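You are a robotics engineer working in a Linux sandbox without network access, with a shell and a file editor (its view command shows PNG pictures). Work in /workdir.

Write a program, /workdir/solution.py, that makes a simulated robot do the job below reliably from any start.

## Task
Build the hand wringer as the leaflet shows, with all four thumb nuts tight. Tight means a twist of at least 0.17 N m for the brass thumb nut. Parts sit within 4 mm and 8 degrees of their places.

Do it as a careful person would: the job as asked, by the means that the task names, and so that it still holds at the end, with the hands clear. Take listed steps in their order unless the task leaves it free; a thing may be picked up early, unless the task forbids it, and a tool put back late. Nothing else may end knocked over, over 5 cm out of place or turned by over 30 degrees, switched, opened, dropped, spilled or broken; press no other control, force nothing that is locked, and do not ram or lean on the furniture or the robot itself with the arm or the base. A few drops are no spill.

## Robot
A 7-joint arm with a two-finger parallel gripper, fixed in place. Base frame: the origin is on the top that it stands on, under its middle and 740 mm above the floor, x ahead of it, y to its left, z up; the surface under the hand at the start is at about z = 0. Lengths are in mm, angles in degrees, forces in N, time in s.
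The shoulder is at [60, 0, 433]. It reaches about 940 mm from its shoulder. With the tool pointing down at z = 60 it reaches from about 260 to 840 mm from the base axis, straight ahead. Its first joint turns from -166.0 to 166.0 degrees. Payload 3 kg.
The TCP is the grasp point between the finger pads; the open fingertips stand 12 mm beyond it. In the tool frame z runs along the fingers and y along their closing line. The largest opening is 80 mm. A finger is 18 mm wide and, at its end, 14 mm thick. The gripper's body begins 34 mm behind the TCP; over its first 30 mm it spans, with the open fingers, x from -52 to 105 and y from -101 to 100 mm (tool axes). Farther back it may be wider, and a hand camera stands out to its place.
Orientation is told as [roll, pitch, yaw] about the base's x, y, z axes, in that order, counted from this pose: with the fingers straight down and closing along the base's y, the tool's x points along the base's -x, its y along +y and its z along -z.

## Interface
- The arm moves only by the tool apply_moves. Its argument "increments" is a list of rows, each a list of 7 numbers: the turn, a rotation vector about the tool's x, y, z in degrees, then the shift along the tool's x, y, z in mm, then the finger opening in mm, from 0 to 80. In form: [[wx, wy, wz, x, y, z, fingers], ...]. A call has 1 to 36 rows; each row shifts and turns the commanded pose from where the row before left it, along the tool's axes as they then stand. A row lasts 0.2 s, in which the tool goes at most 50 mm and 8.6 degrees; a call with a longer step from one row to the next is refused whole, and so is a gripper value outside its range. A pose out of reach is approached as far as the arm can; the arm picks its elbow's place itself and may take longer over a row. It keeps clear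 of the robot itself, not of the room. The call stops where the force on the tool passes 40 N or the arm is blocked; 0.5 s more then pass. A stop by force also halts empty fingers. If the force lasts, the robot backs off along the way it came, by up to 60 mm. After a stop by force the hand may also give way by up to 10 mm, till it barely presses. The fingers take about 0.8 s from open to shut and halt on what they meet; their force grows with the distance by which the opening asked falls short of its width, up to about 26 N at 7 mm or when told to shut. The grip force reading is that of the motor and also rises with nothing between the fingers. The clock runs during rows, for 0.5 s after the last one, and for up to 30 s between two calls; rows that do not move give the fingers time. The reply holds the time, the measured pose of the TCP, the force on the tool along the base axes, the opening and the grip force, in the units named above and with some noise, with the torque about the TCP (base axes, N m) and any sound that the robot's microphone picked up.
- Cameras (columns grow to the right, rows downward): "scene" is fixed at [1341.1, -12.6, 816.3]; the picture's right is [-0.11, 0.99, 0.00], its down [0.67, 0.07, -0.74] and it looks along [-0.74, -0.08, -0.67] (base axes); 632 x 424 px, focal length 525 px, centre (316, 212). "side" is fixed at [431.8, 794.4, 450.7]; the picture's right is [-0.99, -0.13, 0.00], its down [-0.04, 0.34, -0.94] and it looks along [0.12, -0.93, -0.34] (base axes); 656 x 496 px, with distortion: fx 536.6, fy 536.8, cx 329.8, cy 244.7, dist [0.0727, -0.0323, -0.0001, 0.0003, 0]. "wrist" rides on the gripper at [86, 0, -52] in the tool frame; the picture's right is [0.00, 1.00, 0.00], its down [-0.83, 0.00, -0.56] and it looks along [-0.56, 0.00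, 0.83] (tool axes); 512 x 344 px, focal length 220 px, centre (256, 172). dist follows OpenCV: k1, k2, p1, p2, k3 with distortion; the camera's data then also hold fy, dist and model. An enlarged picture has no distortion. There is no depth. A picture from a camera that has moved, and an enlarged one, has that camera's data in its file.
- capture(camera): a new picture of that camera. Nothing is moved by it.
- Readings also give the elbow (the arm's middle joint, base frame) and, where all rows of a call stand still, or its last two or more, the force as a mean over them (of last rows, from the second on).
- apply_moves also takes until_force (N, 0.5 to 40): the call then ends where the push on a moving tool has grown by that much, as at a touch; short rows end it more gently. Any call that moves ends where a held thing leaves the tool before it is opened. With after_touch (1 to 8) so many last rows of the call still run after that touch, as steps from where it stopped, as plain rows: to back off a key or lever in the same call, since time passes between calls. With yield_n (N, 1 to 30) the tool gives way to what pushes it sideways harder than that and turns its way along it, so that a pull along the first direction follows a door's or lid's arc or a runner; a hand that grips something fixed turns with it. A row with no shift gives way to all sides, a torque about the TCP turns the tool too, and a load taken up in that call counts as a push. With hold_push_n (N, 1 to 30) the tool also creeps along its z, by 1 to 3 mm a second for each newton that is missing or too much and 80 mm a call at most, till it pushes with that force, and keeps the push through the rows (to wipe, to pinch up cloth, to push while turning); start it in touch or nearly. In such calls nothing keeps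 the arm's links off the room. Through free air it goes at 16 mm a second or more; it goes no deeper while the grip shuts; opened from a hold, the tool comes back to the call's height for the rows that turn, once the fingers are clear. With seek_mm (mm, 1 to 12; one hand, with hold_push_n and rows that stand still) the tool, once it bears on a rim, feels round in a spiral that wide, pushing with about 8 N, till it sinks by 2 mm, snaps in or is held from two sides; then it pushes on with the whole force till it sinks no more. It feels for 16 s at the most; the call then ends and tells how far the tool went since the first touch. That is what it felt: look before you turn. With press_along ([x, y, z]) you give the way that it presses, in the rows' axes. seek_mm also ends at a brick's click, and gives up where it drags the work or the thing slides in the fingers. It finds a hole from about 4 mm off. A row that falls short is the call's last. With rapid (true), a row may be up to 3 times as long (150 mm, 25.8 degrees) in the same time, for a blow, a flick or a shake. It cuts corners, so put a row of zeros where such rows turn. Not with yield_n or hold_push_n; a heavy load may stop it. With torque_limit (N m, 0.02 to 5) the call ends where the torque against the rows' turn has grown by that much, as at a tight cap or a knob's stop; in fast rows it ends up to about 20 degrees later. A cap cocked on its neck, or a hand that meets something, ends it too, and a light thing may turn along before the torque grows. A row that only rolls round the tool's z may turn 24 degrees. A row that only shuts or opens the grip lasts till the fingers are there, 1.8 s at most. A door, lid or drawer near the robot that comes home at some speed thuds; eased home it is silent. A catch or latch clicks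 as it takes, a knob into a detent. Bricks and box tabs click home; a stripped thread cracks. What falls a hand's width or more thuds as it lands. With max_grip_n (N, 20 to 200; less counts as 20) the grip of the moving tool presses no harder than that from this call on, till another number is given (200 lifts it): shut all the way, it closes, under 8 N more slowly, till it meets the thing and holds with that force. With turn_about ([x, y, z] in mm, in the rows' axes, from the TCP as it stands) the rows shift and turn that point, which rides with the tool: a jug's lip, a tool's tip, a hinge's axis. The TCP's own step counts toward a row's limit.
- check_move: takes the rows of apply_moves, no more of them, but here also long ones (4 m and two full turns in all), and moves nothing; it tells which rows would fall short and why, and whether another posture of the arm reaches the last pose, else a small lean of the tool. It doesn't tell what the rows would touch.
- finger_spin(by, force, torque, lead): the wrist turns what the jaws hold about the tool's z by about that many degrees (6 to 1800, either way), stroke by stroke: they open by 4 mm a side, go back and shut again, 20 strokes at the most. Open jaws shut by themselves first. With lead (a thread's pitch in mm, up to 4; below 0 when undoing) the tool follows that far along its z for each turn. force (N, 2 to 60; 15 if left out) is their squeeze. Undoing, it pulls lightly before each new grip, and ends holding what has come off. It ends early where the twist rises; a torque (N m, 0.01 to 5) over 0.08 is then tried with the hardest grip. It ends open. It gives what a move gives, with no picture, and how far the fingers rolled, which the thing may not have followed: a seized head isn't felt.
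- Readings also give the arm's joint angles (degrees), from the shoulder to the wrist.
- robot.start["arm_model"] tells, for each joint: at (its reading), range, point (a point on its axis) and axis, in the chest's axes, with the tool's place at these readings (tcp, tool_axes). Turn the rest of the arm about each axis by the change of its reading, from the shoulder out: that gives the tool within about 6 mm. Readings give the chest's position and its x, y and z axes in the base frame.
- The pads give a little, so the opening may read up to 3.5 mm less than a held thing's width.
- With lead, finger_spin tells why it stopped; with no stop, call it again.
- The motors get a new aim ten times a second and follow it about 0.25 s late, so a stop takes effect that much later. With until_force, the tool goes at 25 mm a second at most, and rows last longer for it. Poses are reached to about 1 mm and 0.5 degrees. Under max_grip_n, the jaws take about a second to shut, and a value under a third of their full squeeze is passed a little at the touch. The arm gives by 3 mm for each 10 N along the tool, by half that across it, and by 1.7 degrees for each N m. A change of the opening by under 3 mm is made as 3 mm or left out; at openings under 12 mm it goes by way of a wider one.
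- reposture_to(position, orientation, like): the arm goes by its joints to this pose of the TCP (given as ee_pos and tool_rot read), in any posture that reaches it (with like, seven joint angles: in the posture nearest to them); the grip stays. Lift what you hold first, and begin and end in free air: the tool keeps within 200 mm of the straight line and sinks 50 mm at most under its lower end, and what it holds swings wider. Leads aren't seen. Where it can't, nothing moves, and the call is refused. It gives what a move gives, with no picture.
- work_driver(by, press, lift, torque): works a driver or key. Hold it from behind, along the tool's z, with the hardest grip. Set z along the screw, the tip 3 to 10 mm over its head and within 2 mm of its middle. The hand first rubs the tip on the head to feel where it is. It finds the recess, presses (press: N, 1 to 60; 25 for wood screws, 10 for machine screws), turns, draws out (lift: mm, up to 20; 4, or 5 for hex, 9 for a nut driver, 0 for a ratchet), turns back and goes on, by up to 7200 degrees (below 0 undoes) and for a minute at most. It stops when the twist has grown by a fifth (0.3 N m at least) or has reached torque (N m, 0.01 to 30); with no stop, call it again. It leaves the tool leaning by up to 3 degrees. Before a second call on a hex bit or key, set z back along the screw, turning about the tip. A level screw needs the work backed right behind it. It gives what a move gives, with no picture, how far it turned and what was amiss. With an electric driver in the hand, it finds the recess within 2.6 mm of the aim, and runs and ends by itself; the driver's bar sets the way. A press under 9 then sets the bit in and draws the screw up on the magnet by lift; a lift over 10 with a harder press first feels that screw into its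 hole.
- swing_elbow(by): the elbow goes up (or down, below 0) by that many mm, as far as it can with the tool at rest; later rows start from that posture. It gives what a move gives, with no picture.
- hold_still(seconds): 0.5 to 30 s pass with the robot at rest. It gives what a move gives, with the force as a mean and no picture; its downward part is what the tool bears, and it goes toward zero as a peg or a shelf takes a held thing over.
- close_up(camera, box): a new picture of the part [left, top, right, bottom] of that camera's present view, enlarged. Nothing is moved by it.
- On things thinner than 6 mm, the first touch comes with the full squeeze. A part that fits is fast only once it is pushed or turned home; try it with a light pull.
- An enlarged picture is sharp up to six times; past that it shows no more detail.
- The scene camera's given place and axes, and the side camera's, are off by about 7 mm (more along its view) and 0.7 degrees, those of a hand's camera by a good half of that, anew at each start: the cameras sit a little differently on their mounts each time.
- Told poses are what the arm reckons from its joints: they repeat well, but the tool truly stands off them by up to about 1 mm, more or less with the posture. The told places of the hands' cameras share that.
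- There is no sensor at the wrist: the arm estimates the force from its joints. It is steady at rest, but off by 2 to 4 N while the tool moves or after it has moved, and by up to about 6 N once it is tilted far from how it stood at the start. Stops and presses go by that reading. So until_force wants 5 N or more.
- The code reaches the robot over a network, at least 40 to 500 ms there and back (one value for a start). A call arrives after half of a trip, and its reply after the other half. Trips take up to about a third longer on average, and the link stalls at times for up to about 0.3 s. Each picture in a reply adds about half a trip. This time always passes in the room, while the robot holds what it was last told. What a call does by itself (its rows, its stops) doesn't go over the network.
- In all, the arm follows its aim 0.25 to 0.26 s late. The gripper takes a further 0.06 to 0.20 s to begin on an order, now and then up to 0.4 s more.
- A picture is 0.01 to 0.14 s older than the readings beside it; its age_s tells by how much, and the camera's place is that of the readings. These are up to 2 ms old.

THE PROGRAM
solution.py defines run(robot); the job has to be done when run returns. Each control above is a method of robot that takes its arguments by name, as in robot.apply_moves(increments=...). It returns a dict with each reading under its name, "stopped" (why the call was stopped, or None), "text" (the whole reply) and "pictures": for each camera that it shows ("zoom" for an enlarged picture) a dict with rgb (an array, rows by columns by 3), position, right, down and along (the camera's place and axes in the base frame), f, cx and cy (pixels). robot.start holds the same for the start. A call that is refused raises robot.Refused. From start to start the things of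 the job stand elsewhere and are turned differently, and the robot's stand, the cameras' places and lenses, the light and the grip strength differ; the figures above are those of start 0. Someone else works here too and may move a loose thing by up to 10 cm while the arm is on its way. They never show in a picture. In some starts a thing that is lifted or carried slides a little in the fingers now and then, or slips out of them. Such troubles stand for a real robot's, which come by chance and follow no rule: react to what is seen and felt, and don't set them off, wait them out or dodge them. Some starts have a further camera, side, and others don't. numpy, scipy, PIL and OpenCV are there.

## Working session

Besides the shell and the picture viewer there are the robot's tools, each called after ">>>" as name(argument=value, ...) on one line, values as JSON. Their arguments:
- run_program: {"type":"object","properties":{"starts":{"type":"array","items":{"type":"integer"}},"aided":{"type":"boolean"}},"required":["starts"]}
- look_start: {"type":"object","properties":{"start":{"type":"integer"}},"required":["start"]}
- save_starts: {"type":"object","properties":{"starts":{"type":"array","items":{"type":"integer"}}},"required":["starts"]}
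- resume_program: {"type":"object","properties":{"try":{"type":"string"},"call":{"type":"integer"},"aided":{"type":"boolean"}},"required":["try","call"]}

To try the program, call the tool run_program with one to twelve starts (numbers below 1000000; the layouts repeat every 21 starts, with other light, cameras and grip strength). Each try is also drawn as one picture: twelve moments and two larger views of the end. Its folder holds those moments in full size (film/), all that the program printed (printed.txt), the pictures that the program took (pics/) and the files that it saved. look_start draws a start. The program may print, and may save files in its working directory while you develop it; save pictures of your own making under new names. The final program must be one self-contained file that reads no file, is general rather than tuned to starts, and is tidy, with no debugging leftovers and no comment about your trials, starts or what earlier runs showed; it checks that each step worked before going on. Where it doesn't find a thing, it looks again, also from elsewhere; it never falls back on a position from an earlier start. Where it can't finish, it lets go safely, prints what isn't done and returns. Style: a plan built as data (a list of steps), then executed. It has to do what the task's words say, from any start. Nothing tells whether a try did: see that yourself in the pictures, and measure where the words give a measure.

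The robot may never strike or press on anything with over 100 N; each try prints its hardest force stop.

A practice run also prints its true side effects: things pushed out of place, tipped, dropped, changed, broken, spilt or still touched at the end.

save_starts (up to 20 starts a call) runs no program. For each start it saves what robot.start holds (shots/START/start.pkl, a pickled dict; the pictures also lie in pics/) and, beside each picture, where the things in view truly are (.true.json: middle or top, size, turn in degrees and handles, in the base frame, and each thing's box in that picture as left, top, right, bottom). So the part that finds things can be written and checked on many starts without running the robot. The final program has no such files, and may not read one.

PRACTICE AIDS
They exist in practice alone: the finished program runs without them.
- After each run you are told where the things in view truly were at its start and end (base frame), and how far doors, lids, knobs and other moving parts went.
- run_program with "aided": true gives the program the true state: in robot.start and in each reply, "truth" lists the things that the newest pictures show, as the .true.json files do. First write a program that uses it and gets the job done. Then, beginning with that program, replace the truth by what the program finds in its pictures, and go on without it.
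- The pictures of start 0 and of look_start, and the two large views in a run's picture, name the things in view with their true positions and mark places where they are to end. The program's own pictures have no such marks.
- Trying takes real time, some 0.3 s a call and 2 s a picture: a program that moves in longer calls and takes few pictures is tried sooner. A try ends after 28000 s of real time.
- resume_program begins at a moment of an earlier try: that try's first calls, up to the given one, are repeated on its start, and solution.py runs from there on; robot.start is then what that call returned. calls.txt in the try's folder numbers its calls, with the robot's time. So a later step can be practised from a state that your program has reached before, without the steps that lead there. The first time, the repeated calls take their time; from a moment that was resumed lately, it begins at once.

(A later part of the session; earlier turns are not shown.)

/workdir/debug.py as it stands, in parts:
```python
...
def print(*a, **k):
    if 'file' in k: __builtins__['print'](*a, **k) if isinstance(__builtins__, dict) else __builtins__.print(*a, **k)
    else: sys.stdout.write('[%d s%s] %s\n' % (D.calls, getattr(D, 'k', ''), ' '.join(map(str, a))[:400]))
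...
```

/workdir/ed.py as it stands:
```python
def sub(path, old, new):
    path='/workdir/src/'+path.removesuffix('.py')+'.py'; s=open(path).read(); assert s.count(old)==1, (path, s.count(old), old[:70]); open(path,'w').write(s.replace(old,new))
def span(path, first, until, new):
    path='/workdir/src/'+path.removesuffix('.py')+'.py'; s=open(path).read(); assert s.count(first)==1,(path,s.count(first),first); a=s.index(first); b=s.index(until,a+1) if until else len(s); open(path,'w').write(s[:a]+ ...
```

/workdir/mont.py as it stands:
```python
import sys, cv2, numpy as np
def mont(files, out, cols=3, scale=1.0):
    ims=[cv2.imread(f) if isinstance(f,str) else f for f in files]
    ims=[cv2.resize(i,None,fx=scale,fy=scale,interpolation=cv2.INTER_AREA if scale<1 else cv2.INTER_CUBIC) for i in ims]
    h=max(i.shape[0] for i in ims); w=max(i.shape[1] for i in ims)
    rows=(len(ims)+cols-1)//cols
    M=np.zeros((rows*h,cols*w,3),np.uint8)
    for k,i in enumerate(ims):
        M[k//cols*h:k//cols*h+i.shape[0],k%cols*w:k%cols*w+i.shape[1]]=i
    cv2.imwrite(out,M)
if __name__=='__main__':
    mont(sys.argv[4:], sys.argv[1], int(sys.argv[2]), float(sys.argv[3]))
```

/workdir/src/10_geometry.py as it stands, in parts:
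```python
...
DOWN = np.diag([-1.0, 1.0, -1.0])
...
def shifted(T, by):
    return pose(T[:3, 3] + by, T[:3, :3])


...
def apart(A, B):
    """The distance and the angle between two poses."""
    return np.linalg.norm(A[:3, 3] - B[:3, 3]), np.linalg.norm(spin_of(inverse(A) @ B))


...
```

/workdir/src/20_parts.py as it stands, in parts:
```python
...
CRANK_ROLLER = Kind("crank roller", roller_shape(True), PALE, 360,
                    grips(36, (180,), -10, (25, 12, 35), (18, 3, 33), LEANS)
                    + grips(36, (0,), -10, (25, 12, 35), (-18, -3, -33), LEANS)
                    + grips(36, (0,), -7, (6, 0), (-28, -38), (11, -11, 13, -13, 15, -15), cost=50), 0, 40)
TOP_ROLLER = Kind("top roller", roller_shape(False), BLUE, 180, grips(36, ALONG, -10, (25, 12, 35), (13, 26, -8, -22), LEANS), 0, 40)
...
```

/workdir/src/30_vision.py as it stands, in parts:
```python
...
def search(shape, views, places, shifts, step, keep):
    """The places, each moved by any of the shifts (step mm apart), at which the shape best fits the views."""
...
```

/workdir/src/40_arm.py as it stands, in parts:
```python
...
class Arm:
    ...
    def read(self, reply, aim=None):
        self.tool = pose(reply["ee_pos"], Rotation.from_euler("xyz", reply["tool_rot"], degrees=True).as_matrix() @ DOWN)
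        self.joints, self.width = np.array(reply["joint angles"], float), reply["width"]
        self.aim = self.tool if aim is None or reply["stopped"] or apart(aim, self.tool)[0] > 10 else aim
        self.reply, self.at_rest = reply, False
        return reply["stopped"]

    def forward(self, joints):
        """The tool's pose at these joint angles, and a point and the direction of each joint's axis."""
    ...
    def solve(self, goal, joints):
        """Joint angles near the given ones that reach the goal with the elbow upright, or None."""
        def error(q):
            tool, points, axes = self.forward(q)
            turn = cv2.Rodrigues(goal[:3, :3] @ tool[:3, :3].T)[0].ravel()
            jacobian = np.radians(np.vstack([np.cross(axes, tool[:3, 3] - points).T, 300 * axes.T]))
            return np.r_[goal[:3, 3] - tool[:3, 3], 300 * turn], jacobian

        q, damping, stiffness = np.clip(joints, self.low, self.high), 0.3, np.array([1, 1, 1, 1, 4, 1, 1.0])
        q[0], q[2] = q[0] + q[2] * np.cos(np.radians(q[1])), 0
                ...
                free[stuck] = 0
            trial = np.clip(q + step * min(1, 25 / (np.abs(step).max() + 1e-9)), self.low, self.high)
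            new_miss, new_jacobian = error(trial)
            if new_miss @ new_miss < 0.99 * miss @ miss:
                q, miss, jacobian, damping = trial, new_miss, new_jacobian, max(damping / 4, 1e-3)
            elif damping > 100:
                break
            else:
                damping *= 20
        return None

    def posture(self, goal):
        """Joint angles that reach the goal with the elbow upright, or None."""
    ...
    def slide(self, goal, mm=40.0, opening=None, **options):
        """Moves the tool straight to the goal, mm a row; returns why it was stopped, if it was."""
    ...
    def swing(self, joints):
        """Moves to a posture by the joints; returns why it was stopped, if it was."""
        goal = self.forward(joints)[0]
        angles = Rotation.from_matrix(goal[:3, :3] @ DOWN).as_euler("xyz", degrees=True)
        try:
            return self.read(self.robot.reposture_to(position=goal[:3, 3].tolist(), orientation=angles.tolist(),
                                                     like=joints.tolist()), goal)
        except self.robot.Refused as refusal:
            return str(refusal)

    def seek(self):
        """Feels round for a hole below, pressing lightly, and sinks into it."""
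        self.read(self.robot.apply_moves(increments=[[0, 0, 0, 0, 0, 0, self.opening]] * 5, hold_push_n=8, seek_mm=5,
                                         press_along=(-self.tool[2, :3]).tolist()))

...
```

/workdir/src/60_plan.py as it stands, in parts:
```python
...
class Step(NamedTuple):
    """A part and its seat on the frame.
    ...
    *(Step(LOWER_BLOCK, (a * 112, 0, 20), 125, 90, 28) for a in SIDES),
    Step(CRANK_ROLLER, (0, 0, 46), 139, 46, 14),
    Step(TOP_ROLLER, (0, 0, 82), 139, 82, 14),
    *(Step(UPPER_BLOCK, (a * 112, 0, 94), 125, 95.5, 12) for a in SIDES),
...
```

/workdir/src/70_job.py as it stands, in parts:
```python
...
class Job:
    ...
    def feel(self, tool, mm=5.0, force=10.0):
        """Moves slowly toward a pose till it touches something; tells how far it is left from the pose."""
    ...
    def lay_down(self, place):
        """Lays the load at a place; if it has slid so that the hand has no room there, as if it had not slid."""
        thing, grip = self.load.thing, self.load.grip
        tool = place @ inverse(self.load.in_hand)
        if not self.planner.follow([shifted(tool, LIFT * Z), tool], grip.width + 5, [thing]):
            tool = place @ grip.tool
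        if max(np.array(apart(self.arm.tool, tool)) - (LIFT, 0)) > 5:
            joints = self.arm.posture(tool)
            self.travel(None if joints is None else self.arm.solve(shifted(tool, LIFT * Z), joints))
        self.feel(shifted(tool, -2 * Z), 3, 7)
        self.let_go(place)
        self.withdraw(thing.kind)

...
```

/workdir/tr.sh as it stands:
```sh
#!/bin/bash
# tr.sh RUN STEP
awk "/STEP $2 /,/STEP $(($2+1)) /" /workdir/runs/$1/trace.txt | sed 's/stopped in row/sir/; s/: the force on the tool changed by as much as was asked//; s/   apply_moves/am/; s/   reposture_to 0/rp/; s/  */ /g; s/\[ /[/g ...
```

```bash
cd /workdir; python3 - <<'E'
from ed import *
sub('40_arm','''            else:
                damping *= 20
        return None
''','''            else:
                damping *= 20
        return q if np.linalg.norm(miss[:3]) < 0.2 and np.linalg.norm(miss[3:]) < 10 else None
''')
sub('40_arm','''        """Joint angles near the given ones that reach the goal with the elbow upright, or None."""''','''        """Joint angles near the given ones that reach the goal with the elbow upright, or None; a straight wrist may lean a little."""''')
span('40_arm','''        """Moves to a posture by the joints;''','''    def seek(self)''','''        """Moves to a posture by the joints, or where that is refused by short slides; returns why it was stopped, if it was."""
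        start, goal = self.joints, self.forward(joints)[0]
        angles = Rotation.from_matrix(goal[:3, :3] @ DOWN).as_euler("xyz", degrees=True)
        with contextlib.suppress(self.robot.Refused):
            return self.read(self.robot.reposture_to(position=goal[:3, 3].tolist(), orientation=angles.tolist(),
                                                     like=joints.tolist()), goal)
        for posture in np.linspace(start, joints, int(np.abs(joints - start).max() / 15) + 2)[1:]:
            tool = self.forward(posture)[0]
            if self.slide(tool, 15) or apart(self.tool, tool)[0] > 10:
                return self.reply["stopped"] or "it fell short"
        return None

''')
E
./tr.sh 048_start25 3 | sed -n 20,125p | grep -v " am . t\| am .. t" | cut -c1-165
```

```text
[193] rp t359 [470.1 -249.6 204.6] [0.1 12.2 141.7] F [-0.1 0.5 -5. ] w 35.9 g 23.4 q [-33 12 0 149 -11 7 -164] 
[195] fit 73 crank roller pic 59 score 0.76 at [495.58 -269.66 200.55] yaw 142.0 d [-0.03 -0. 0.09] [-0. 0.01 -0. ] 0.0s
[195] fit 74 crank roller pic 59 score 0.77 at [497.25 -270.99 200.67] yaw 142.1 d [-2.17 0.01 0.2 ] [0.01 -0.21 0.04] 0.1s
[196] fit 75 frame pic 60 score 0.37 at [499.61 -271. -0.8 ] yaw 142.1 d [-3.22 -0.94 -0.8 ] [-0.01 0. 0.03] 0.5s
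[197] rp t366 [479.8 -294.2 371.2] [-0.2 19.7 58.5] F [0.5 -1.3 -5.4] w 35.9 g 23.1 q [-25 -1 -5 130 -25 54 -73] 
[199] fit 76 frame pic 61 score 0.74 at [496.17 -269.84 -0.11] yaw 142.1 d [0.21 0.25 -0.11] [0. -0.03 0.01] 1.2s
[199] SETBACK the frame is no longer where it stood
[200] rp t374 [701.2 -461.9 73.7] [-0.1 11.8 -143.3] F [-0.2 0.8 -4.6] w 35.9 g 23.0 q [-37 78 -2 46 16 54 97] 
[201] am 11 7 t377 [701.1 -461.7 43.6] [0. 12.1 -143.2] F [1.1 0.8 -0.5] w 35.9 g 23.0 q [-37 85 -2 37 16 56 97] 
[203] am 5 15 t381 [697.7 -464. 63.2] [-0.1 12.2 -143.3] F [0.2 -0.4 -0.5] w 40.6 g 0.0 q [-37 79 -2 45 17 54 96] 
[206] rp t394 [717.9 -359.8 157.5] [0. 20. 36.7] F [0.6 -1.9 0.3] w 47.6 g 0.1 q [-26 66 2 54 -20 71 -53] 
[208] fit 77 top roller pic 62 score 0.88 at [685.32 -383.87 40.15] yaw 36.5 d [0.63 0.45 0.15] [-0. -0.02 -0.08] 0.2s
[210] am 15 10.0 t402 [684.8 -383.6 43.5] [0. 20. 36.6] F [0.2 -0.7 0.5] w 47.6 g 0.0 q [-28 75 0 53 -21 62 -53] 
[212] am 7 18 t406 [667.4 -359.9 43.9] [-0.1 20. 36.6] F [0.8 -2.2 1.2] w 35.9 g 23.2 q [-27 68 0 68 -22 56 -49] 
[214] am 4 15 t409 [672.6 -355.9 62.6] [-0.1 20. 36.6] F [-0.7 -0.6 0.1] w 40.6 g 0.1 q [-27 66 0 68 -22 57 -49] 
[217] rp t417 [675.1 -443.2 161.3] [-0.1 12. -143.5] F [0.3 0.2 -0.7] w 47.6 g 0.1 q [-36 56 -2 72 18 49 95] 
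[219] fit 78 crank roller pic 63 score 0.82 at [710.28 -419.02 39.52] yaw -143.3 d [0.85 1.09 -0.48] [-0. 0.09 0.24] 0.6s
[221] am 15 10.0 t425 [696. -429.6 43.3] [-0.1 12. -143.4] F [0. 0.1 0. ] w 47.6 g 0.0 q [-35 75 -2 57 18 46 96] 
[223] am 6 25 t429 [696. -429.8 73.4] [-0.1 12. -143.4] F [0.3 0.1 -4.1] w 35.9 g 23.5 q [-34 70 -2 61 19 47 96] 
[225] rp t439 [481.3 -258.8 289.9] [-0.1 12.2 142. ] F [-0.5 -0.8 -6.2] w 35.9 g 22.9 q [-33 0 1 146 -4 21 -170] 
[228] fit 79 crank roller pic 64 score 0.77 at [495.72 -269.12 201.33] yaw 142.0 d [-0.07 -0.02 0.22] [0. 0.21 0.04] 0.0s
[228] fit 80 crank roller pic 64 score 0.77 at [491.41 -265.76 201.42] yaw 142.0 d [5.4 -0.01 0.34] [0. 0.16 0.04] 0.1s
[229] fit 81 frame pic 65 score 0.37 at [490.86 -267.6 0.02] yaw 142.0 d [5.6 1.5 0.02] [-0.01 0. -0.11] 0.6s
[230] rp t449 [479.2 -294.6 370.9] [0. 20.2 58.6] F [0.3 0. -6. ] w 35.9 g 23.2 q [-27 -1 -2 130 -25 55 -73] 
[232] fit 82 frame pic 66 score 0.73 at [496.38 -269.87 -0.08] yaw 142.2 d [-0.16 -0.09 -0.08] [0.03 -0.03 0.06] 2.4s
[232] SETBACK the frame is no longer where it stood
[233] rp t455 [481.8 -258.5 204.4] [-0.1 12.3 141.7] F [1.1 0.2 -4.9] w 35.9 g 22.7 q [-33 14 1 146 -9 8 -166] 
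[235] fit 83 crank roller pic 67 score 0.79 at [495.34 -269.35 201.52] yaw 142.2 d [-0.03 -0. 0.08] [-0. 0.02 -0. ] 0.0s
[235] fit 84 crank roller pic 67 score 0.79 at [491.33 -266.27 201.53] yaw 142.2 d [5.03 0.01 0.14] [0. -0.03 0.02] 0.1s
[236] fit 85 frame pic 68 score 0.36 at [499.05 -275.07 0.09] yaw 142.0 d [-5.26 2.51 0.09] [0. 0.01 -0.16] 0.5s
[237] rp t462 [479.3 -294.9 370.9] [0.3 20. 58.6] F [-0.7 -0.6 -4.5] w 35.9 g 23.4 q [-26 -1 -4 130 -25 55 -73] 
[239] fit 86 frame pic 69 score 0.75 at [496.55 -269.68 -0.06] yaw 142.1 d [0.03 -0.21 -0.06] [0.01 -0.05 -0.07] 1.2s
[239] SETBACK the frame is no longer where it stood
[240] rp t470 [696.2 -429.7 74.2] [0.3 11.7 -143.2] F [0.6 -0.1 -4. ] w 35.9 g 23.6 q [-35 70 -2 62 18 46 96] 
[241] am 11 7 t473 [695.9 -430.3 43.6] [0.1 11.9 -143.2] F [0.2 -0.9 -1.4] w 35.9 g 23.0 q [-35 74 -1 57 18 46 96] 
[243] am 5 15 t476 [692.7 -433. 61.7] [0.1 11.9 -143.2] F [-0.1 0.6 0.4] w 40.6 g 0.0 q [-35 71 -2 60 18 46 95] 
[246] rp t487 [667. -451.2 153.1] [0.2 24.8 -143.1] F [-0.3 0. -0.1] w 47.6 g 0.1 q [-40 57 -1 74 34 48 80] 
[248] fit 87 crank roller pic 70 score 0.81 at [710.17 -419.25 39.85] yaw -143.2 d [0.23 0.12 -0.15] [-0. 0.03 0.07] 0.8s
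[250] am 15 10.0 t495 [707.7 -420.6 44.5] [0.2 24.8 -143.2] F [0.3 0.4 0.1] w 47.6 g 0.1 q [-37 75 0 58 34 45 83] 
[252] am 6 25 t499 [707.6 -420. 74.7] [0.1 24.9 -143.2] F [0.2 0.3 -5.1] w 35.9 g 23.4 q [-37 70 0 63 34 45 83] 
[252] SETBACK there is no free way for the arm
[253] am 6 15 t501 [707.7 -419.7 99.5] [0.1 24.9 -143.2] F [-0.8 1.5 -5.7] w 35.9 g 23.8 q [-36 66 0 66 34 46 83] 
[253] SETBACK there is no free way for the arm
[254] am 5 15 t504 [707.3 -419.7 123.5] [0.1 24.9 -143.2] F [0.2 1.9 -4.3] w 35.9 g 23.1 q [-36 63 0 68 34 47 84] 
[255] rp t505 [707.6 -420.7 74.2] [0.1 24.9 -143.2] F [0.7 0.6 -3.5] w 35.9 g 22.8 q [-37 70 0 62 34 46 83] 
[256] am 11 7 t508 [708.2 -420.7 44.8] [0.3 24.9 -143.1] F [2.9 2.2 -0.5] w 35.9 g 22.7 q [-37 75 0 58 34 45 82] 
[258] am 5 15 t512 [701.1 -425.3 63. ] [0.1 24.9 -143.2] F [0.1 -0.1 1.1] w 40.6 g 0.1 q [-37 71 0 62 34 45 82] 
[261] rp t525 [687.9 -435.6 160.7] [-0.1 11.8 -143.4] F [-0.4 0. 0. ] w 47.6 g 0.1 q [-36 58 -1 70 16 50 97] 
[263] fit 88 crank roller pic 71 score 0.84 at [709.48 -419.16 39.46] yaw -143.3 d [0.49 -0.48 -0.54] [0. 0.09 -0.05] 0.4s
[265] am 15 10.0 t533 [707.4 -420.7 43.8] [-0.1 11.9 -143.4] F [-0.6 0.4 1. ] w 47.6 g 0.1 q [-34 76 -1 55 16 47 98] 
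[267] am 6 25 t537 [706.7 -421.4 72.7] [-0.1 12. -143.4] F [0.4 0.2 -4.7] w 35.9 g 23.4 q [-34 71 -1 59 17 47 98] 
[269] rp t547 [493.8 -268.1 290. ] [0.2 11.9 141.9] F [0.6 -0.5 -5.5] w 35.9 g 22.8 q [-35 3 3 143 -4 23 -170] 
[272] fit 89 crank roller pic 72 score 0.76 at [496.03 -269.13 201.78] yaw 141.9 d [-0.05 0.01 0.12] [0.01 0.21 0.12] 0.0s
[272] fit 90 crank roller pic 72 score 0.76 at [496.59 -269.57 201.7 ] yaw 141.9 d [-0.76 0.01 0.04] [0. 0.41 0.13] 0.2s
[273] fit 91 frame pic 73 score 0.44 at [496.76 -268.92 -1.53] yaw 142.0 d [0.36 -0.72 -1.53] [-0.01 -0. -0.09] 0.5s
[275] am 11 10.0 t557 [494.8 -266.3 148.1] [-0.1 11.7 141.9] F [1.2 -0.6 -4.2] w 35.9 g 23.8 q [-30 25 -2 141 -7 3 -167] 
[277] fit 92 crank roller pic 74 score 0.77 at [496.21 -267.81 145.05] yaw 142.0 d [-0.05 0.05 0.12] [0.01 0.12 0.06] 0.0s
[277] fit 93 crank roller pic 74 score 0.77 at [496.48 -268.02 145.12] yaw 142.0 d [-0.39 0.05 0.19] [0.01 0.11 0.05] 0.1s
[278] fit 94 frame pic 75 score 0.67 at [495.79 -269.7 0.21] yaw 142.1 d [0.28 1.21 0.21] [0. 0.01 0.16] 0.4s
[280] am 9 12 t564 [493.6 -267.3 136.9] [-0.1 11.7 141.8] F [0.4 0.3 -3.9] w 35.9 g 22.7 q [-31 27 -2 140 -8 1 -167] 
[281] am 22 12 t569 [493.7 -268.1 60.2] [-0.1 11.3 141.9] F [-0.4 -0.1 -5.2] w 35.9 g 23.1 q [-30 40 -3 135 -9 -6 -164] sir 22 
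[282] am 3 12 t571 [493.8 -267.7 58.3] [0. 11.7 142.1] F [-1.1 -0.6 -4.4] w 35.9 g 22.6 q [-29 41 -4 134 -10 -7 -164] sir 3 
[283] am 3 12 t572 [493.8 -268. 51.1] [-0.1 11.2 142.1] F [0.7 -1.7 -1.7] w 35.9 g 23.2 q [-30 42 -3 134 -10 -7 -164] 
[285] am 6 15 t576 [493.7 -268.3 76.4] [0. 11.2 142.1] F [-0.8 0.1 -0.6] w 40.6 g 0.1 q [-30 37 -3 136 -11 -4 -164] 
[287] rp t581 [494.7 -265.9 318.1] [-0.1 20. 148.7] F [0.7 0.2 0.1] w 40.6 g 0.1 q [-38 -2 6 148 1 15 -181] 
[289] fit 95 frame pic 76 score 0.76 at [496. -269.79 -0.27] yaw 142.2 d [-0.22 -0.05 -0.27] [-0.07 0.02 0.03] 0.5s
[290] fit 96 crank roller pic 77 score 0.77 at [496.25 -270.33 46.15] yaw 142.2 d [-0.54 0.22 -3.57] [-0. -0.27 0.01] 0.3s
[290] inspect crank roller [0.77 0.52 0.27]
[290] STEP 4 top roller at (0, 0) real 804
```

```bash
cd /workdir; python3 mont.py v/m.png 3 1.0 runs/048_start25/fits/0{75,81,85,91,94,76}.jpg; cat src/30_vision.py
```

```text
# ---------------------------------------------------------------- fitting shapes to pictures

def in_sight(points, eye, bodies):
    """Which of the points none of the bodies (shapes and their places) hides from the eye."""
    seen = np.ones(len(points), bool)
    for shape, place in bodies:
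        into = inverse(place)
        local, local_eye = carry(into, points), carry(into, eye)
        near = seen & ((np.maximum(local, local_eye) > shape.corners[0]) & (np.minimum(local, local_eye) < shape.corners[-1])).all(1)
        if near.any():
            seen[near] = ~shape.hides(local[near], local_eye)
    return seen


class View:
    """A picture and its camera; mount is the correction to the camera's told place.

    table holds the table's hues. fill tells for each pixel how much it looks like what is sought, and covers are
    the bodies that may hide that.
    """

    def __init__(self, picture, mount=np.eye(4)):
        self.rgb = np.asarray(picture["rgb"])
        self.f, self.centre = picture["f"], np.array([picture["cx"], picture["cy"]]) - 0.5
        axes = np.array([picture["right"], picture["down"], picture["along"]], float).T
        self.told = pose(picture["position"], Rotation.from_matrix(axes).as_matrix())
        self.camera = self.told @ mount
        self.size = np.array(self.rgb.shape[1::-1])
        self.tone = cv2.GaussianBlur(np.sqrt(self.rgb.astype(np.float32) + 6), (0, 0), 0.8)
        self.grain = 1.5 * np.median(np.linalg.norm(self.tone[:, 2:] - self.tone[:, :-2], axis=2)) / 2 + 0.02
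        self.table, self.fill, self.covers = None, None, []

    def pixels(self, points):
        """Pixels of points given in the camera's frame."""
        return self.centre + self.f * points[..., :2] / np.maximum(points[..., 2:], 1.0)

    def project(self, points):
        return self.pixels(carry(inverse(self.camera), points))

    def on_level(self, pixels, z):
        """Where the rays through these pixels meet the level z."""
        flat_rays = (np.asarray(pixels, float) - self.centre) / self.f
        rays = np.concatenate([flat_rays, np.ones_like(flat_rays[..., :1])], -1) @ self.camera[:3, :3].T
        return self.camera[:3, 3] + rays * (z - self.camera[2, 3]) / np.minimum(rays[..., 2:], -1e-3)

    def inside(self, pixels, margin=0):
        return ((pixels >= margin) & (pixels <= self.size - 1 - margin)).all(-1)

    def hues(self):
        """log(red / green), log(green / blue) and log(green) of each pixel."""
        red, green, blue = cv2.split(np.log(cv2.GaussianBlur(self.rgb.astype(np.float32), (0, 0), 0.7) + 8))
        return cv2.merge([red - green, green - blue, green])

    def gauge(self, table, bodies):
        """Finds how light the table, which has about these hues, is round each pixel; the bodies are left out."""
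        pixels = np.stack(np.meshgrid(*(np.arange(4, n, 8) for n in self.size)), -1)
        hues, free = self.hues[4::8, 4::8], np.ones(self.rgb.shape[:2], bool)
        for shape, place in bodies:
            free &= ~self.silhouette(shape, place, 3)
        free = free[4::8, 4::8] & (np.abs(hues[..., :2] - table[:2]) < 0.08).all(-1)
        nodes, samples = self.on_level(pixels[1::4, 1::4], 0), self.on_level(pixels[free], 0)
        lights = np.r_[hues[free][:, 2], table[2]]
        near = np.linalg.norm(nodes[..., None, :] - samples, axis=-1) < 100
        order = np.argsort(lights)
        sums = np.concatenate([near, np.full((*near.shape[:2], 1), 12)], -1)[..., order].cumsum(-1)
        light = lights[order][(sums < sums[..., -1:] / 2).sum(-1)].astype(np.float32)
        self.table = np.dstack(np.broadcast_arrays(*table[:2], cv2.resize(light, self.size.tolist()))).astype(np.float32)

    def likeness(self, colour):
        """How much each pixel looks like a colour, from 0 to 1; brass may also mirror a lamp."""
        (low, high), hues = np.array(colour, np.float32).T, self.hues - self.table
        like = np.clip(0.5 + (np.minimum(hues - low, high - hues) / np.float32([0.06, 0.06, 0.2])).min(2), 0, 1)
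        if colour is BRASS:
            like[(self.hues[..., 2] > self.hues[..., 2].max() - 0.05) & (hues[..., 2] > 0.35)] = 1
        return like

    def shows(self, points):
        """Which of the points are in the picture and not covered."""
        return self.inside(self.project(points)) & in_sight(points, self.camera[:3, 3], self.covers)

    def at(self, image, points):
        """The values of an image at the pixels of the points."""
        columns, rows = np.clip(np.round(self.project(points)), 0, self.size - 1).astype(int).T
        return image[rows, columns]

    def sample(self, image, pixels):
        pixels = pixels.astype(np.float32)
        return cv2.remap(image, pixels[..., 0], pixels[..., 1], cv2.INTER_LINEAR, borderMode=cv2.BORDER_REPLICATE)

    def cover(self, bodies):
        """Names the bodies (shapes and their places) that may hide what is looked for."""
        self.covers = []
        for shape, place in bodies:
            pixels = self.project(carry(place, shape.corners))
            if (pixels.max(0) > 0).all() and (pixels.min(0) < self.size).all():
                self.covers.append((shape, place))

    def outline(self, shape, to_camera, margin=3):
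        """The edge points of a shape that are in sight, their pixels and the edges' normals there."""
        eye = inverse(to_camera)[:3, 3]
        points, tangents = shape.edges(eye)
        seen = carry(to_camera, points)
        pixels = self.pixels(seen)
        along = self.pixels(carry(to_camera, points + 0.1 * tangents)) - pixels
        length = np.linalg.norm(along, axis=1)
        keep = self.inside(pixels, margin) & (seen[:, 2] > 20) & (length > 0.02 * self.f / np.abs(seen[:, 2]))
        keep[keep] = ~shape.hides(points[keep], eye)
        keep[keep] = in_sight(carry(self.camera, seen[keep]), self.camera[:3, 3], self.covers)
        along = along[keep] / length[keep, None]
        return points[keep], pixels[keep], np.stack([-along[:, 1], along[:, 0]], 1)

    def profiles(self, pixels, normals, reach):
        """How sharply the picture changes across each edge point, from -reach to reach pixels beside it."""
        steps = np.arange(-reach - 1, reach + 2)[None, :, None]
        along = np.stack([normals[:, 1], -normals[:, 0]], 1)
        strip = sum(self.sample(self.tone, (pixels + k * along)[:, None] + steps * normals[:, None]) for k in (-1.5, 0, 1.5))
        return np.linalg.norm(strip[:, 2:] - strip[:, :-2], axis=2) / (6 * self.grain)

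    def outward(self, shape, to_camera, points, pixels, normals):
        """For the edge points on a shape's silhouette, which way of the normal leads off it (1 or -1); else 0."""
        back, aside = inverse(to_camera), 0.9 * normals / carry(to_camera, points)[:, 2:]
        rays = np.vstack([(pixels - self.centre) / self.f + side * aside for side in SIDES])
        hit = shape.hides(carry(back, 2000 * np.c_[rays, np.ones(len(rays))]), back[:3, 3], 0).reshape(2, -1)
        return hit[0].astype(int) - hit[1]

    def ridges(self, pixels, normals, outward, reach):
        """The candidates for an edge beside each point: their offsets and their weights, from 0 to 1.

        A silhouette edge counts little where the sought colour lies outside it.
        """
        g = self.profiles(pixels, normals, reach + 3)
        left, middle, right = g[:, 2:-4], g[:, 3:-3], g[:, 4:-2]
        peak = (middle >= left) & (middle > right)
        offsets = np.arange(-reach, reach + 1) + peak * 0.5 * (right - left) / np.maximum(2 * middle - left - right, 1e-6)
        height = np.maximum(middle - 0.7 * np.minimum(g[:, :-6], g[:, 6:]), 0) ** 2
        fill = self.sample(self.fill, pixels[:, None] + np.arange(-reach - 3, reach + 4)[None, :, None] * normals[:, None])
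        wrong = np.maximum(outward[:, None] * (fill[:, 6:] - fill[:, :-6]), 0)
        return offsets, peak * height / (height + 4.0) * (1 - 0.95 * wrong)

    def edge_maps(self, scale):
        """For each of eight directions, how much like an edge across it the picture is, shrunk by scale."""
        tone = cv2.resize(self.tone, None, fx=1 / scale, fy=1 / scale, interpolation=cv2.INTER_AREA)
        gx, gy = (cv2.Sobel(tone, cv2.CV_32F, *order, scale=1 / 8) for order in ((1, 0), (0, 1)))
        slopes = np.array([np.linalg.norm(gx * np.cos(a) + gy * np.sin(a), axis=2) for a in np.arange(8) * np.pi / 8])
        square = np.maximum(slopes - 1.5 * np.roll(slopes, 4, 0), 0) ** 2
        maps = (square / (square + max(0.25, 2 * self.grain / scale) ** 2)).astype(np.float32)
        return np.pad([cv2.GaussianBlur(m, (0, 0), 0.7) for m in maps], ((0, 0), (1, 1), (1, 1)))

    def silhouette(self, shape, place, margin=0):
        """Which pixels the hull of a shape takes up, widened by margin pixels."""
        mask = np.zeros(self.rgb.shape[:2], np.uint8)
        outline = cv2.convexHull(np.clip(self.project(carry(place, shape.hull)), -5000, 5000).astype(np.int32))
        cv2.fillPoly(mask, [outline], 1)
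        cv2.polylines(mask, [outline], True, 1, 2 * margin + 1)
        return mask > 0


def grid(spans, step):
    """All shifts up to the spans, step apart."""
    return np.stack(np.meshgrid(*(step * np.arange(-int(s / step), int(s / step) + 1) for s in spans)), -1).reshape(-1, len(spans))


def rater(shape, view, near, shifts, step):
    """A function that tells how well the shape fits a view's edges and colour at a place, moved by each of the shifts."""
    into = inverse(view.camera)
    blur = 0.6 * step * view.f / carry(into, near)[2]
    scale = max(1.0, blur)
    maps = view.edge_maps(scale)
    limit = np.array(maps.shape[:0:-1]) - 1
    moves = (shifts @ into[:3, :3].T).astype(np.float32)[:, None]

    def rate(place):
        outline = view.outline(shape, into @ place, margin=-len(view.rgb) / 2)
        count = len(outline[0])
        if count < 8:
            return np.zeros(len(shifts))
        points, pixels, normals = (part[np.linspace(0, count - 1, min(count, 140)).astype(int)] for part in outline)
        outward = view.outward(shape, into @ place, points, pixels, normals)
        bins = np.round(np.arctan2(normals[:, 1], normals[:, 0]) * 8 / np.pi).astype(int) % 8
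        pixels, core = (view.pixels(carry(into @ place, p).astype(np.float32) + moves) for p in (points, shape.core[:60]))
        cells = np.clip((pixels + 0.5) / scale + 1, 0, limit).astype(int)
        off = outward[:, None] * normals * (1 + blur)
        rim = (view.sample(view.fill, pixels - off) - view.sample(view.fill, pixels + off)).sum(1) / (np.abs(outward).sum() + 5)
        return maps[bins, cells[..., 1], cells[..., 0]].mean(1) + (view.sample(view.fill, core).mean(1) + rim) / 2

    return rate


def search(shape, views, places, shifts, step, keep):
    """The places, each moved by any of the shifts (step mm apart), at which the shape best fits the views."""
    raters, found, best = [rater(shape, view, places[0][:3, 3], shifts, step) for view in views], [], []
    for place in places:
        scores = sum(rate(place) for rate in raters)
        found += [(scores[k], shifted(place, shifts[k])) for k in np.argsort(scores)[-12:]]
    for _, place in sorted(found, key=lambda pair: -pair[0]):
        if len(best) < keep and all(np.abs(carry(place - other, shape.corners)).max() > 1.6 * step for other in best):
            best.append(place)
    return best


def adjust(shape, views, to_camera, sigma, reach, start=0.0):
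    """Finds the parameters x, near 0 as sigma tells, with which the shape lies on the edges in the views.

    to_camera(x, k) gives the shape's pose in the camera of view k; at x = start it is up to reach mm off.
    Returns x and the share of the shape's edges that were found.
    """
    sigma = np.asarray(sigma, float)
    x = np.zeros(len(sigma)) + start
    found = count = 0
    for blur in np.r_[reach / 2 * 0.65 ** np.arange(7), 0, 0]:
        normal, pull = np.diag(1 / sigma ** 2), -x / sigma ** 2
        found = count = 0
        for k, view in enumerate(views):
            into = to_camera(x, k)
            points, pixels, normals = view.outline(shape, into)
            if len(points) < 4:
                continue
            width = np.clip(blur * view.f / carry(into, points)[:, 2], 0.9, 12)
            outward = view.outward(shape, into, points, pixels, normals)
            offsets, weights = view.ridges(pixels, normals, outward, int(2.5 * width.max()) + 1)
            found += (weights * (np.abs(offsets) < 1.5)).max(1).sum()
            count += len(points)
            weights = weights * np.exp(-0.5 * (offsets / width[:, None]) ** 2)
            total = weights.sum(1)
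            miss = (weights * offsets).sum(1) / (total + 1e-6)
            trust = total / (total + 0.3) / (1.0 + width) ** 2
            J = np.stack([((view.pixels(carry(to_camera(x + step, k), points)) - pixels) * normals).sum(1) * 100
                          for step in 0.01 * np.eye(len(x))], 1)
            normal += J.T @ (J * trust[:, None])
            pull += J.T @ (miss * trust)
        x += np.linalg.solve(normal, pull)
    return x, found / (count + 10)
```

View /workdir/v/m.png

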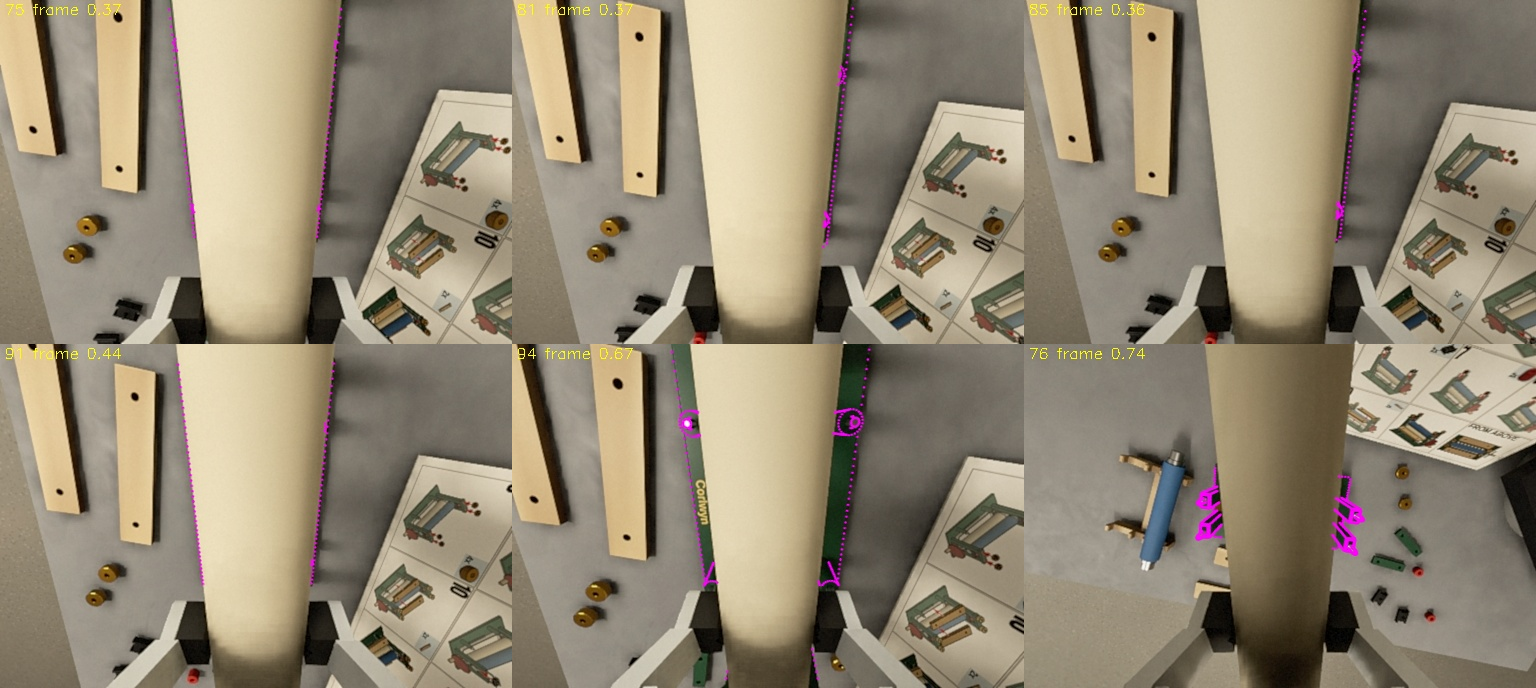

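```bash
cd /workdir; python3 - <<'E'
import re,glob,collections
S=collections.defaultdict(list)
for f in sorted(glob.glob('runs/04[38]_*/trace.txt')):
    k=None;prev='';n=0
    for l in open(f):
        m=re.search(r'STEP (\d+)',l)
        if m: k=int(m[1]);n=0
        m=re.search(r'fit \d+ (.*) pic (\d+) score (\S+)',l)
        if m and k is not None:
            if m[1]=='frame' and prev not in('frame','') and last==int(re.match(r'\[(\d+)',l)[1])-1 and 'inspect' not in pl:
                S[k,n%2].append(float(m[3])); n+=1
            prev=m[1]; last=int(re.match(r'\[(\d+)',l)[1])
        pl=l
for k in sorted(S): print(k,len(S[k]),sorted(S[k])[:5],'med',sorted(S[k])[len(S[k])//2])
E
grep -n "force on the tool passed\|passed 40\|blocked\|the force" runs/048_*/trace.txt | grep -v "as much as was asked" | cut -c1-230
```

```text
(0, 0) 29 [0.58, 0.62, 0.65, 0.66, 0.67] med 0.73
(0, 1) 28 [0.68, 0.7, 0.71, 0.73, 0.73] med 0.78
(1, 0) 24 [0.7, 0.75, 0.76, 0.77, 0.78] med 0.82
(1, 1) 24 [0.75, 0.78, 0.79, 0.8, 0.8] med 0.83
(2, 0) 23 [0.76, 0.78, 0.8, 0.81, 0.82] med 0.86
(2, 1) 23 [0.78, 0.8, 0.81, 0.82, 0.83] med 0.87
(3, 0) 28 [0.33, 0.37, 0.44, 0.51, 0.56] med 0.72
(3, 1) 28 [0.36, 0.37, 0.66, 0.66, 0.67] med 0.74
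(4, 0) 25 [0.58, 0.62, 0.63, 0.68, 0.69] med 0.71
(4, 1) 25 [0.63, 0.64, 0.65, 0.65, 0.66] med 0.71
(5, 0) 22 [0.74, 0.77, 0.78, 0.78, 0.79] med 0.83
(5, 1) 22 [0.75, 0.79, 0.79, 0.79, 0.8] med 0.81
(6, 0) 20 [0.73, 0.75, 0.79, 0.79, 0.8] med 0.84
(6, 1) 20 [0.71, 0.74, 0.77, 0.78, 0.81] med 0.85
(7, 0) 20 [0.74, 0.76, 0.76, 0.78, 0.79] med 0.82
(7, 1) 20 [0.72, 0.78, 0.78, 0.78, 0.8] med 0.82
(8, 0) 19 [0.74, 0.77, 0.79, 0.79, 0.8] med 0.84
(8, 1) 19 [0.7, 0.76, 0.79, 0.8, 0.81] med 0.84
(9, 0) 19 [0.7, 0.77, 0.79, 0.79, 0.8] med 0.82
(9, 1) 19 [0.66, 0.75, 0.77, 0.77, 0.77] med 0.8
(10, 0) 19 [0.63, 0.71, 0.75, 0.75, 0.76] med 0.8
(10, 1) 19 [0.66, 0.71, 0.73, 0.76, 0.76] med 0.8
(11, 0) 19 [0.63, 0.65, 0.66, 0.67, 0.67] med 0.73
(11, 1) 19 [0.62, 0.63, 0.66, 0.67, 0.67] med 0.7
(12, 0) 19 [0.59, 0.68, 0.68, 0.71, 0.71] med 0.74
(12, 1) 19 [0.6, 0.67, 0.67, 0.68, 0.71] med 0.75
(13, 0) 18 [0.64, 0.67, 0.69, 0.69, 0.7] med 0.76
(13, 1) 18 [0.66, 0.67, 0.68, 0.68, 0.69] med 0.76
(14, 0) 18 [0.57, 0.61, 0.63, 0.66, 0.69] med 0.73
(14, 1) 18 [0.54, 0.63, 0.64, 0.67, 0.68] med 0.75
(15, 0) 17 [0.58, 0.6, 0.62, 0.63, 0.63] med 0.66
(16, 0) 16 [0.78, 0.82, 0.82, 0.83, 0.83] med 0.85
runs/048_start28/trace.txt:67:[73]    apply_moves 11 7 t126 [220.8  46.5  19.2] [-0.1 30.7 38. ] F [ 1.3 -0.8 -1.5] w 55.2 g 42.9 q [ 27  39  -8 162 -27   9   9] stopped in row 11: the force on the tool passed its limit at 59 N (t
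runs/048_start29/trace.txt:68:[77]    apply_moves 11 7 t106 [431.7 -74.4  16.3] [ 0.   0.  44.4] F [-0.1 -0.8  1.5] w 33.1 g 34.6 q [-12  41   2 148   8  -9 -63] stopped in row 11: the force on the tool passed its limit at 40 N (t
runs/048_start6/trace.txt:457:[483]    apply_moves 11 7 t902 [358.6  89.4  17.3] [   0.   -29.  -136.8] F [ 0.6 -1.1 -0.6] w 15.2 g 39.1 q [  19   39    0  143  -26   27 -179] stopped in row 11: the force on the tool passed its li
runs/048_start6/trace.txt:503:[537]    apply_moves 11 7 t1001 [336.3 137.8  17.3] [   0.1  -29.  -158. ] F [ 0.1 -0.5 -0.2] w 15.2 g 38.8 q [  26   39    0  143    4   27 -180] stopped in row 11: the force on the tool passed its l
```

```bash
cd /workdir; python3 - <<'E'
from ed import *
sub('60_plan','''    Step(CRANK_ROLLER, (0, 0, 46), 139, 46, 14),
    Step(TOP_ROLLER, (0, 0, 82), 139, 82, 14),''','''    Step(CRANK_ROLLER, (0, 0, 46), 139, 46, 14, aside=-50),
    Step(TOP_ROLLER, (0, 0, 82), 139, 82, 14, aside=-50),''')
sub('70_job','''        self.feel(shifted(tool, -2 * Z), 3, 7)
''','''        if self.feel(shifted(tool, 6 * Z), 2.5, 7) < 1.5:
            self.feel(shifted(tool, -Z), 1, 7)
''')
E
awk '/^\[28[0-9]\]|^\[29[0-9]\]|^\[30[0-4]\]/' runs/048_start25/trace.txt | sed -n '/STEP 4/,$p' | sed 's/stopped in row/sir/; s/: the force on the tool changed by as much as was asked//; s/   apply_moves/am/; s/   reposture_to 0/rp/; s/  */ /g; s/\[ /[/g' | cut -c1-170; echo; ./tr.sh 048_start25 6 | sed -n 1,22p;  echo; ./tr.sh 048_start9 11 | awk -F'[][]' '$2>=640 && $2<=676'
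```

```text
[290] STEP 4 top roller at (0, 0) real 804
[291] am 1 t585 [494.4 -266.1 318.3] [-0.1 20. 148.6] F [0.6 0.3 0. ] w 47.6 g 0.0 q [-38 -2 6 148 1 15 -181] 
[292] rp t590 [711. -328.4 143.2] [-0.3 34.9 36.7] F [-0.7 -1.5 0.7] w 47.6 g 0.1 q [-18 74 -3 43 -26 85 -49] 
[294] fit 97 top roller pic 78 score 0.83 at [666.67 -359.21 39.69] yaw 36.4 d [1.59 1.98 -0.31] [0. 0. -0.42] 0.2s
[295] am 5 t594 [689.7 -342.7 103.9] [-0.2 35. 36.3] F [-0.4 -0.5 0. ] w 47.6 g 0.0 q [-20 73 -3 50 -27 79 -47] 
[296] am 15 10.0 t597 [659.7 -366.1 49.7] [-0.5 34. 36.2] F [2.3 1.1 7.5] w 47.6 g 0.1 q [-22 74 -4 56 -28 70 -46] 
[296] SETBACK something is in the way of the jaws at the top roller
[297] am 6 15 t600 [659.7 -366.2 75.1] [-0.2 34.2 36.3] F [-0.6 -2. 1.3] w 47.6 g 0.0 q [-22 70 -4 59 -27 71 -46] 
[298] am 10 t603 [659.7 -365.6 215.2] [-0.2 34.1 36.3] F [0.1 -1.1 0. ] w 47.6 g 0.1 q [-23 54 -2 69 -29 78 -49] 
[299] rp t604 [704.5 -378.8 275. ] [0.1 19.9 30.7] F [0.8 -1.3 -0.2] w 47.6 g 0.1 q [-26 56 0 53 -17 82 -53] 
[302] am 1 t608 [704.5 -379.2 274.8] [0.1 20. 30.8] F [0.5 -1.3 -0.2] w 47.6 g 0.0 q [-26 56 0 53 -17 82 -53] 
[303] rp t610 [697.6 -337.2 154.1] [0. 25. 36.2] F [0.1 -0.6 1.4] w 47.6 g 0.1 q [-22 61 -2 64 -21 70 -49] 

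[359] STEP 6 upper block at (112, 0) real 931
[360] am 1 t703 [547.2 -314.5 168.1] [0.2 35. 147.2] F [-0.3 -1. 0.1] w 35.1 g 0.1 q [-30 33 -4 137 -4 -25 -175] 
[361] rp t707 [414.6 21.9 215.1] [0.2 0. 30.3] F [0. -0.1 -0.6] w 35.1 g 0.1 q [2 -4 1 164 1 20 -28] 
[362] am 11 t710 [414.6 22. 82.7] [0.2 0. 30.3] F [-1.4 -0.1 0.7] w 35.1 g 0.1 q [3 26 0 158 0 -4 -27] 
[364] fit 116 upper block pic 94 score 0.77 at [414.73 21.54 0.12] yaw -59.6 d [0.54 -0.15 0.12] [0.18 0.01 0.02] 0.2s
[365] am 3 t714 [414.2 21.6 56.2] [0.2 0. 30.3] F [-0.1 -0.3 0. ] w 35.1 g 0.2 q [3 32 0 156 0 -8 -27] 
[366] am 8 10.0 t716 [414.6 21.7 17.4] [0.2 0. 30.3] F [0.5 -0.3 -0.3] w 35.1 g 0.0 q [3 41 0 151 -1 -12 -27] 
[367] am 1 t718 [414.6 21.7 17.6] [0.2 0. 30.3] F [0.6 -0.5 -0.5] w 0.0 g 17.5 q [3 41 0 151 -1 -12 -27] 
[368] am 1 t719 [414.5 21.7 17.5] [0.2 0. 30.3] F [0.5 -0.4 -0.4] w 35.1 g 0.0 q [3 41 0 151 -1 -12 -27] 
[368] SETBACK the jaws have not closed on the upper block
[369] am 5 15 t721 [414.3 21.5 41.5] [0.2 0. 30.3] F [0.5 -0.6 -0.2] w 35.1 g 0.0 q [3 36 0 154 -1 -10 -26] 
[370] rp t724 [376.5 27.1 275.5] [0. 19.7 36.5] F [0. -0.6 -1.1] w 35.1 g 0.0 q [11 -14 -2 158 -12 54 -19] 
[373] fit 117 upper block pic 96 score 0.02 at [425.18 31.58 0.03] yaw -59.5 d [-3.38 14.12 0.03] [0. 0.01 0.09] 0.2s
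[374] rp t729 [463.6 -25.8 150.3] [-0.2 0.1 29.6] F [-0.5 -0.1 0. ] w 35.1 g 0.1 q [-3 15 0 154 -1 11 -33] 
[377] rp t735 [481.8 34.4 151. ] [-0.1 0.2 -60.6] F [0.4 -0.2 -1.3] w 35.1 g 0.0 q [6 16 -1 150 2 14 63] 
[380] rp t742 [524.7 -44. 150.5] [-0.1 -0.2 119.2] F [0.1 0.3 0.3] w 35.1 g 0.1 q [-8 20 2 143 -2 17 -124] 
[382] examine 118 upper block 3 score 0.19 [510. -5.1 13. ] up [-0.5 0.01 0.87] 16s
[383] rp t760 [432.7 -115.8 152.7] [-0.4 -0.1 108.5] F [0.7 0.1 0. ] w 35.1 g 0.0 q [-17 13 0 157 2 10 -127] 
[386] rp t767 [405.7 -30.5 152.7] [0.1 0. -71.7] F [-0.6 -0.4 0. ] w 35.1 g 0.1 q [-4 9 0 164 1 6 66] 
[389] rp t772 [425.3 -70.5 158.7] [-0.2 20.1 18.5] F [0.2 1.3 -0.3] w 35.1 g 0.0 q [-11 14 2 148 -16 38 -13] 
[391] examine 119 upper block 3 score 0.84 [423.3 -72.9 10.5] up [0. -0. 1.] 16s
[391] truth upper block [423.0, -73.0, 11.0] tilt 0

[640] am 9 10.0 t1098 [628.5 -286.2 153.9] [0. 0. 24.8] F [-0.3 -0.3 0.2] w 33.7 g 0.1 q [-27 38 0 107 0 35 -51] 
[641] am 9 t1100 [628.2 -286.5 153.9] [0.1 0.1 145.8] F [-1.2 0.3 -0.9] w 33.7 g 0.0 q [-49 42 24 106 -26 38 -156] 
[642] am 28 t1107 [628.5 -286.3 154.1] [-0.1 -0.1 145.8] F [-0.6 0.5 -0.6] w 33.7 g 0.1 q [-50 42 24 106 -26 38 -156] 
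[643] am 28 t1114 [628. -286.9 154. ] [0. -0.1 145.7] F [-1.9 -0.3 -1.6] w 33.2 g 0.0 q [-50 42 24 106 -26 38 -156] 
[644] am 28 t1121 [628.2 -286.9 154.1] [-0.1 -0.1 145.6] F [-0.7 -0.3 -1.4] w 33.7 g 0.0 q [-49 42 23 106 -25 38 -156] 
[645] am 28 t1127 [627.9 -286.4 153.9] [-0.3 -0.1 145.7] F [-0.4 -0.1 -2.5] w 33.1 g 0.0 q [-50 42 24 106 -26 38 -156] 
[646] am 28 t1134 [628.1 -286.6 153.7] [0. -0.2 145.5] F [0.4 0.2 -0.4] w 33.7 g 0.1 q [-49 42 24 106 -26 38 -156] 
[647] am 28 t1141 [628.5 -286.7 154.2] [-0.3 0. 145.7] F [0.2 1. -1.9] w 33.1 g 0.0 q [-49 42 23 106 -25 38 -157] 
[648] am 28 t1148 [627.9 -287. 153.7] [0. -0.1 145.8] F [0.8 1. -1.9] w 33.7 g 0.1 q [-50 42 24 106 -26 38 -156] 
[649] am 28 t1155 [628.3 -286.2 154.3] [0.1 0.1 145.7] F [0.8 0.7 -1.7] w 33.1 g 0.0 q [-49 42 23 106 -26 38 -156] 
[650] am 28 t1161 [628.6 -286.7 153.9] [0. 0. 145.6] F [0.4 0. -2.3] w 33.5 g 0.0 q [-49 42 23 106 -25 38 -157] 
[651] am 1 t1163 [628.6 -286.6 154. ] [0. 0. 145.6] F [-0.2 -0.3 -1.9] w 22.9 g 29.3 q [-49 42 23 106 -25 38 -156] 
[653] am 8 t1166 [628.7 -286.5 154.1] [0. 0. 132.] F [0.4 -0.3 -2.4] w 22.4 g 28.8 q [-47 41 21 106 -22 37 -145] sir 6: the torque grew by the amount asked 
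[654] am 4 t1168 [628.8 -286.1 154. ] [0. 0. 146.] F [0.7 -0.9 -1.7] w 33.4 g 0.1 q [-49 42 23 106 -25 38 -157] 
[655] am 28 t1174 [628.3 -286.3 154.1] [0.1 0.2 146. ] F [0.8 0.5 -1.2] w 33.5 g 0.0 q [-50 42 24 106 -26 38 -156] 
[656] am 1 t1176 [628.3 -286.4 154.2] [0.1 0.2 146. ] F [0.9 0.3 -1. ] w 22.9 g 29.1 q [-50 42 24 106 -26 38 -156] 
[658] am 8 t1179 [628.5 -286.2 154.1] [0. 0.1 128.6] F [0.1 -0.5 -3.6] w 22.4 g 28.6 q [-47 41 21 106 -23 37 -141] sir 7: the torque grew by the amount asked 
[659] am 4 t1181 [628.4 -286.1 154. ] [0. 0.1 145.8] F [0.6 0.8 -1.6] w 33.4 g 0.0 q [-50 42 24 106 -26 38 -156] 
[660] am 28 t1188 [628.3 -286.4 154.3] [0.1 0.1 146. ] F [0.2 0.8 -1.2] w 33.5 g 0.1 q [-50 42 24 106 -27 38 -156] 
[661] am 1 t1189 [628.3 -286.4 154.4] [0.1 0.2 146. ] F [0.1 0.8 -1.2] w 22.9 g 29.2 q [-50 42 24 106 -27 38 -156] 
[663] am 8 t1192 [628.6 -286.3 154.3] [-0.1 0.1 130.5] F [1.7 -0.4 -0.8] w 22.4 g 28.7 q [-48 41 22 106 -24 37 -142] sir 7: the torque grew by the amount asked 
[664] am 4 t1194 [628.4 -285.8 153.9] [0. 0.1 145.9] F [-1.3 0.5 -1. ] w 33.4 g 0.0 q [-50 42 24 106 -27 38 -156] 
[665] am 28 t1200 [627.9 -286.5 154.7] [0. 0.3 145.9] F [1.2 0.5 -2.1] w 33.5 g 0.0 q [-50 42 25 106 -27 38 -156] 
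[666] am 1 t1202 [628. -286.3 154.6] [0. 0.3 145.9] F [1.4 0.6 -2.2] w 22.9 g 29.1 q [-50 42 25 106 -27 38 -156] 
[668] am 8 t1205 [628.3 -285.8 154.8] [0. 0.2 122.2] F [0.4 3.3 -0.5] w 22.6 g 28.8 q [-46 41 20 106 -22 37 -135] 
[669] am 4 t1207 [628.2 -285.8 154.7] [0. 0.2 145.4] F [0.7 1.3 -1.4] w 33.5 g 0.1 q [-50 42 25 106 -27 38 -155] 
[670] am 9 t1210 [628.3 -286. 154.3] [-0.1 -0.2 17.8] F [0.4 -1. -1.8] w 33.5 g 0.1 q [-28 38 1 107 -1 34 -44] 
[671] am 5 15 t1211 [628.3 -286.3 178.5] [0. -0.2 17.4] F [1.2 -1.2 -2.4] w 33.5 g 0.0 q [-28 36 1 108 -1 37 -44] 
[672] am 2 t1212 [628.2 -286.7 199. ] [0. -0.2 17.4] F [-0.3 0.7 -0.9] w 33.5 g 0.0 q [-28 33 1 108 -1 39 -44] 
[672] SETBACK the nut is not yet tight
[673] am 5 15 t1214 [628.1 -287.5 223. ] [0. -0.2 16.9] F [0.2 0.7 -3.1] w 33.5 g 0.1 q [-28 31 1 108 0 41 -44] 
[674] am 1 t1215 [628.3 -287.6 223.5] [0. -0.2 16.9] F [0.4 0.3 -3.1] w 33.5 g 0.1 q [-28 31 1 108 0 41 -44] 
[675] rp t1216 [628.8 -286.7 180.8] [0. -0.2 24.8] F [-0.9 -1.6 -0.3] w 33.5 g 0.0 q [-27 35 0 107 0 37 -52] 
```

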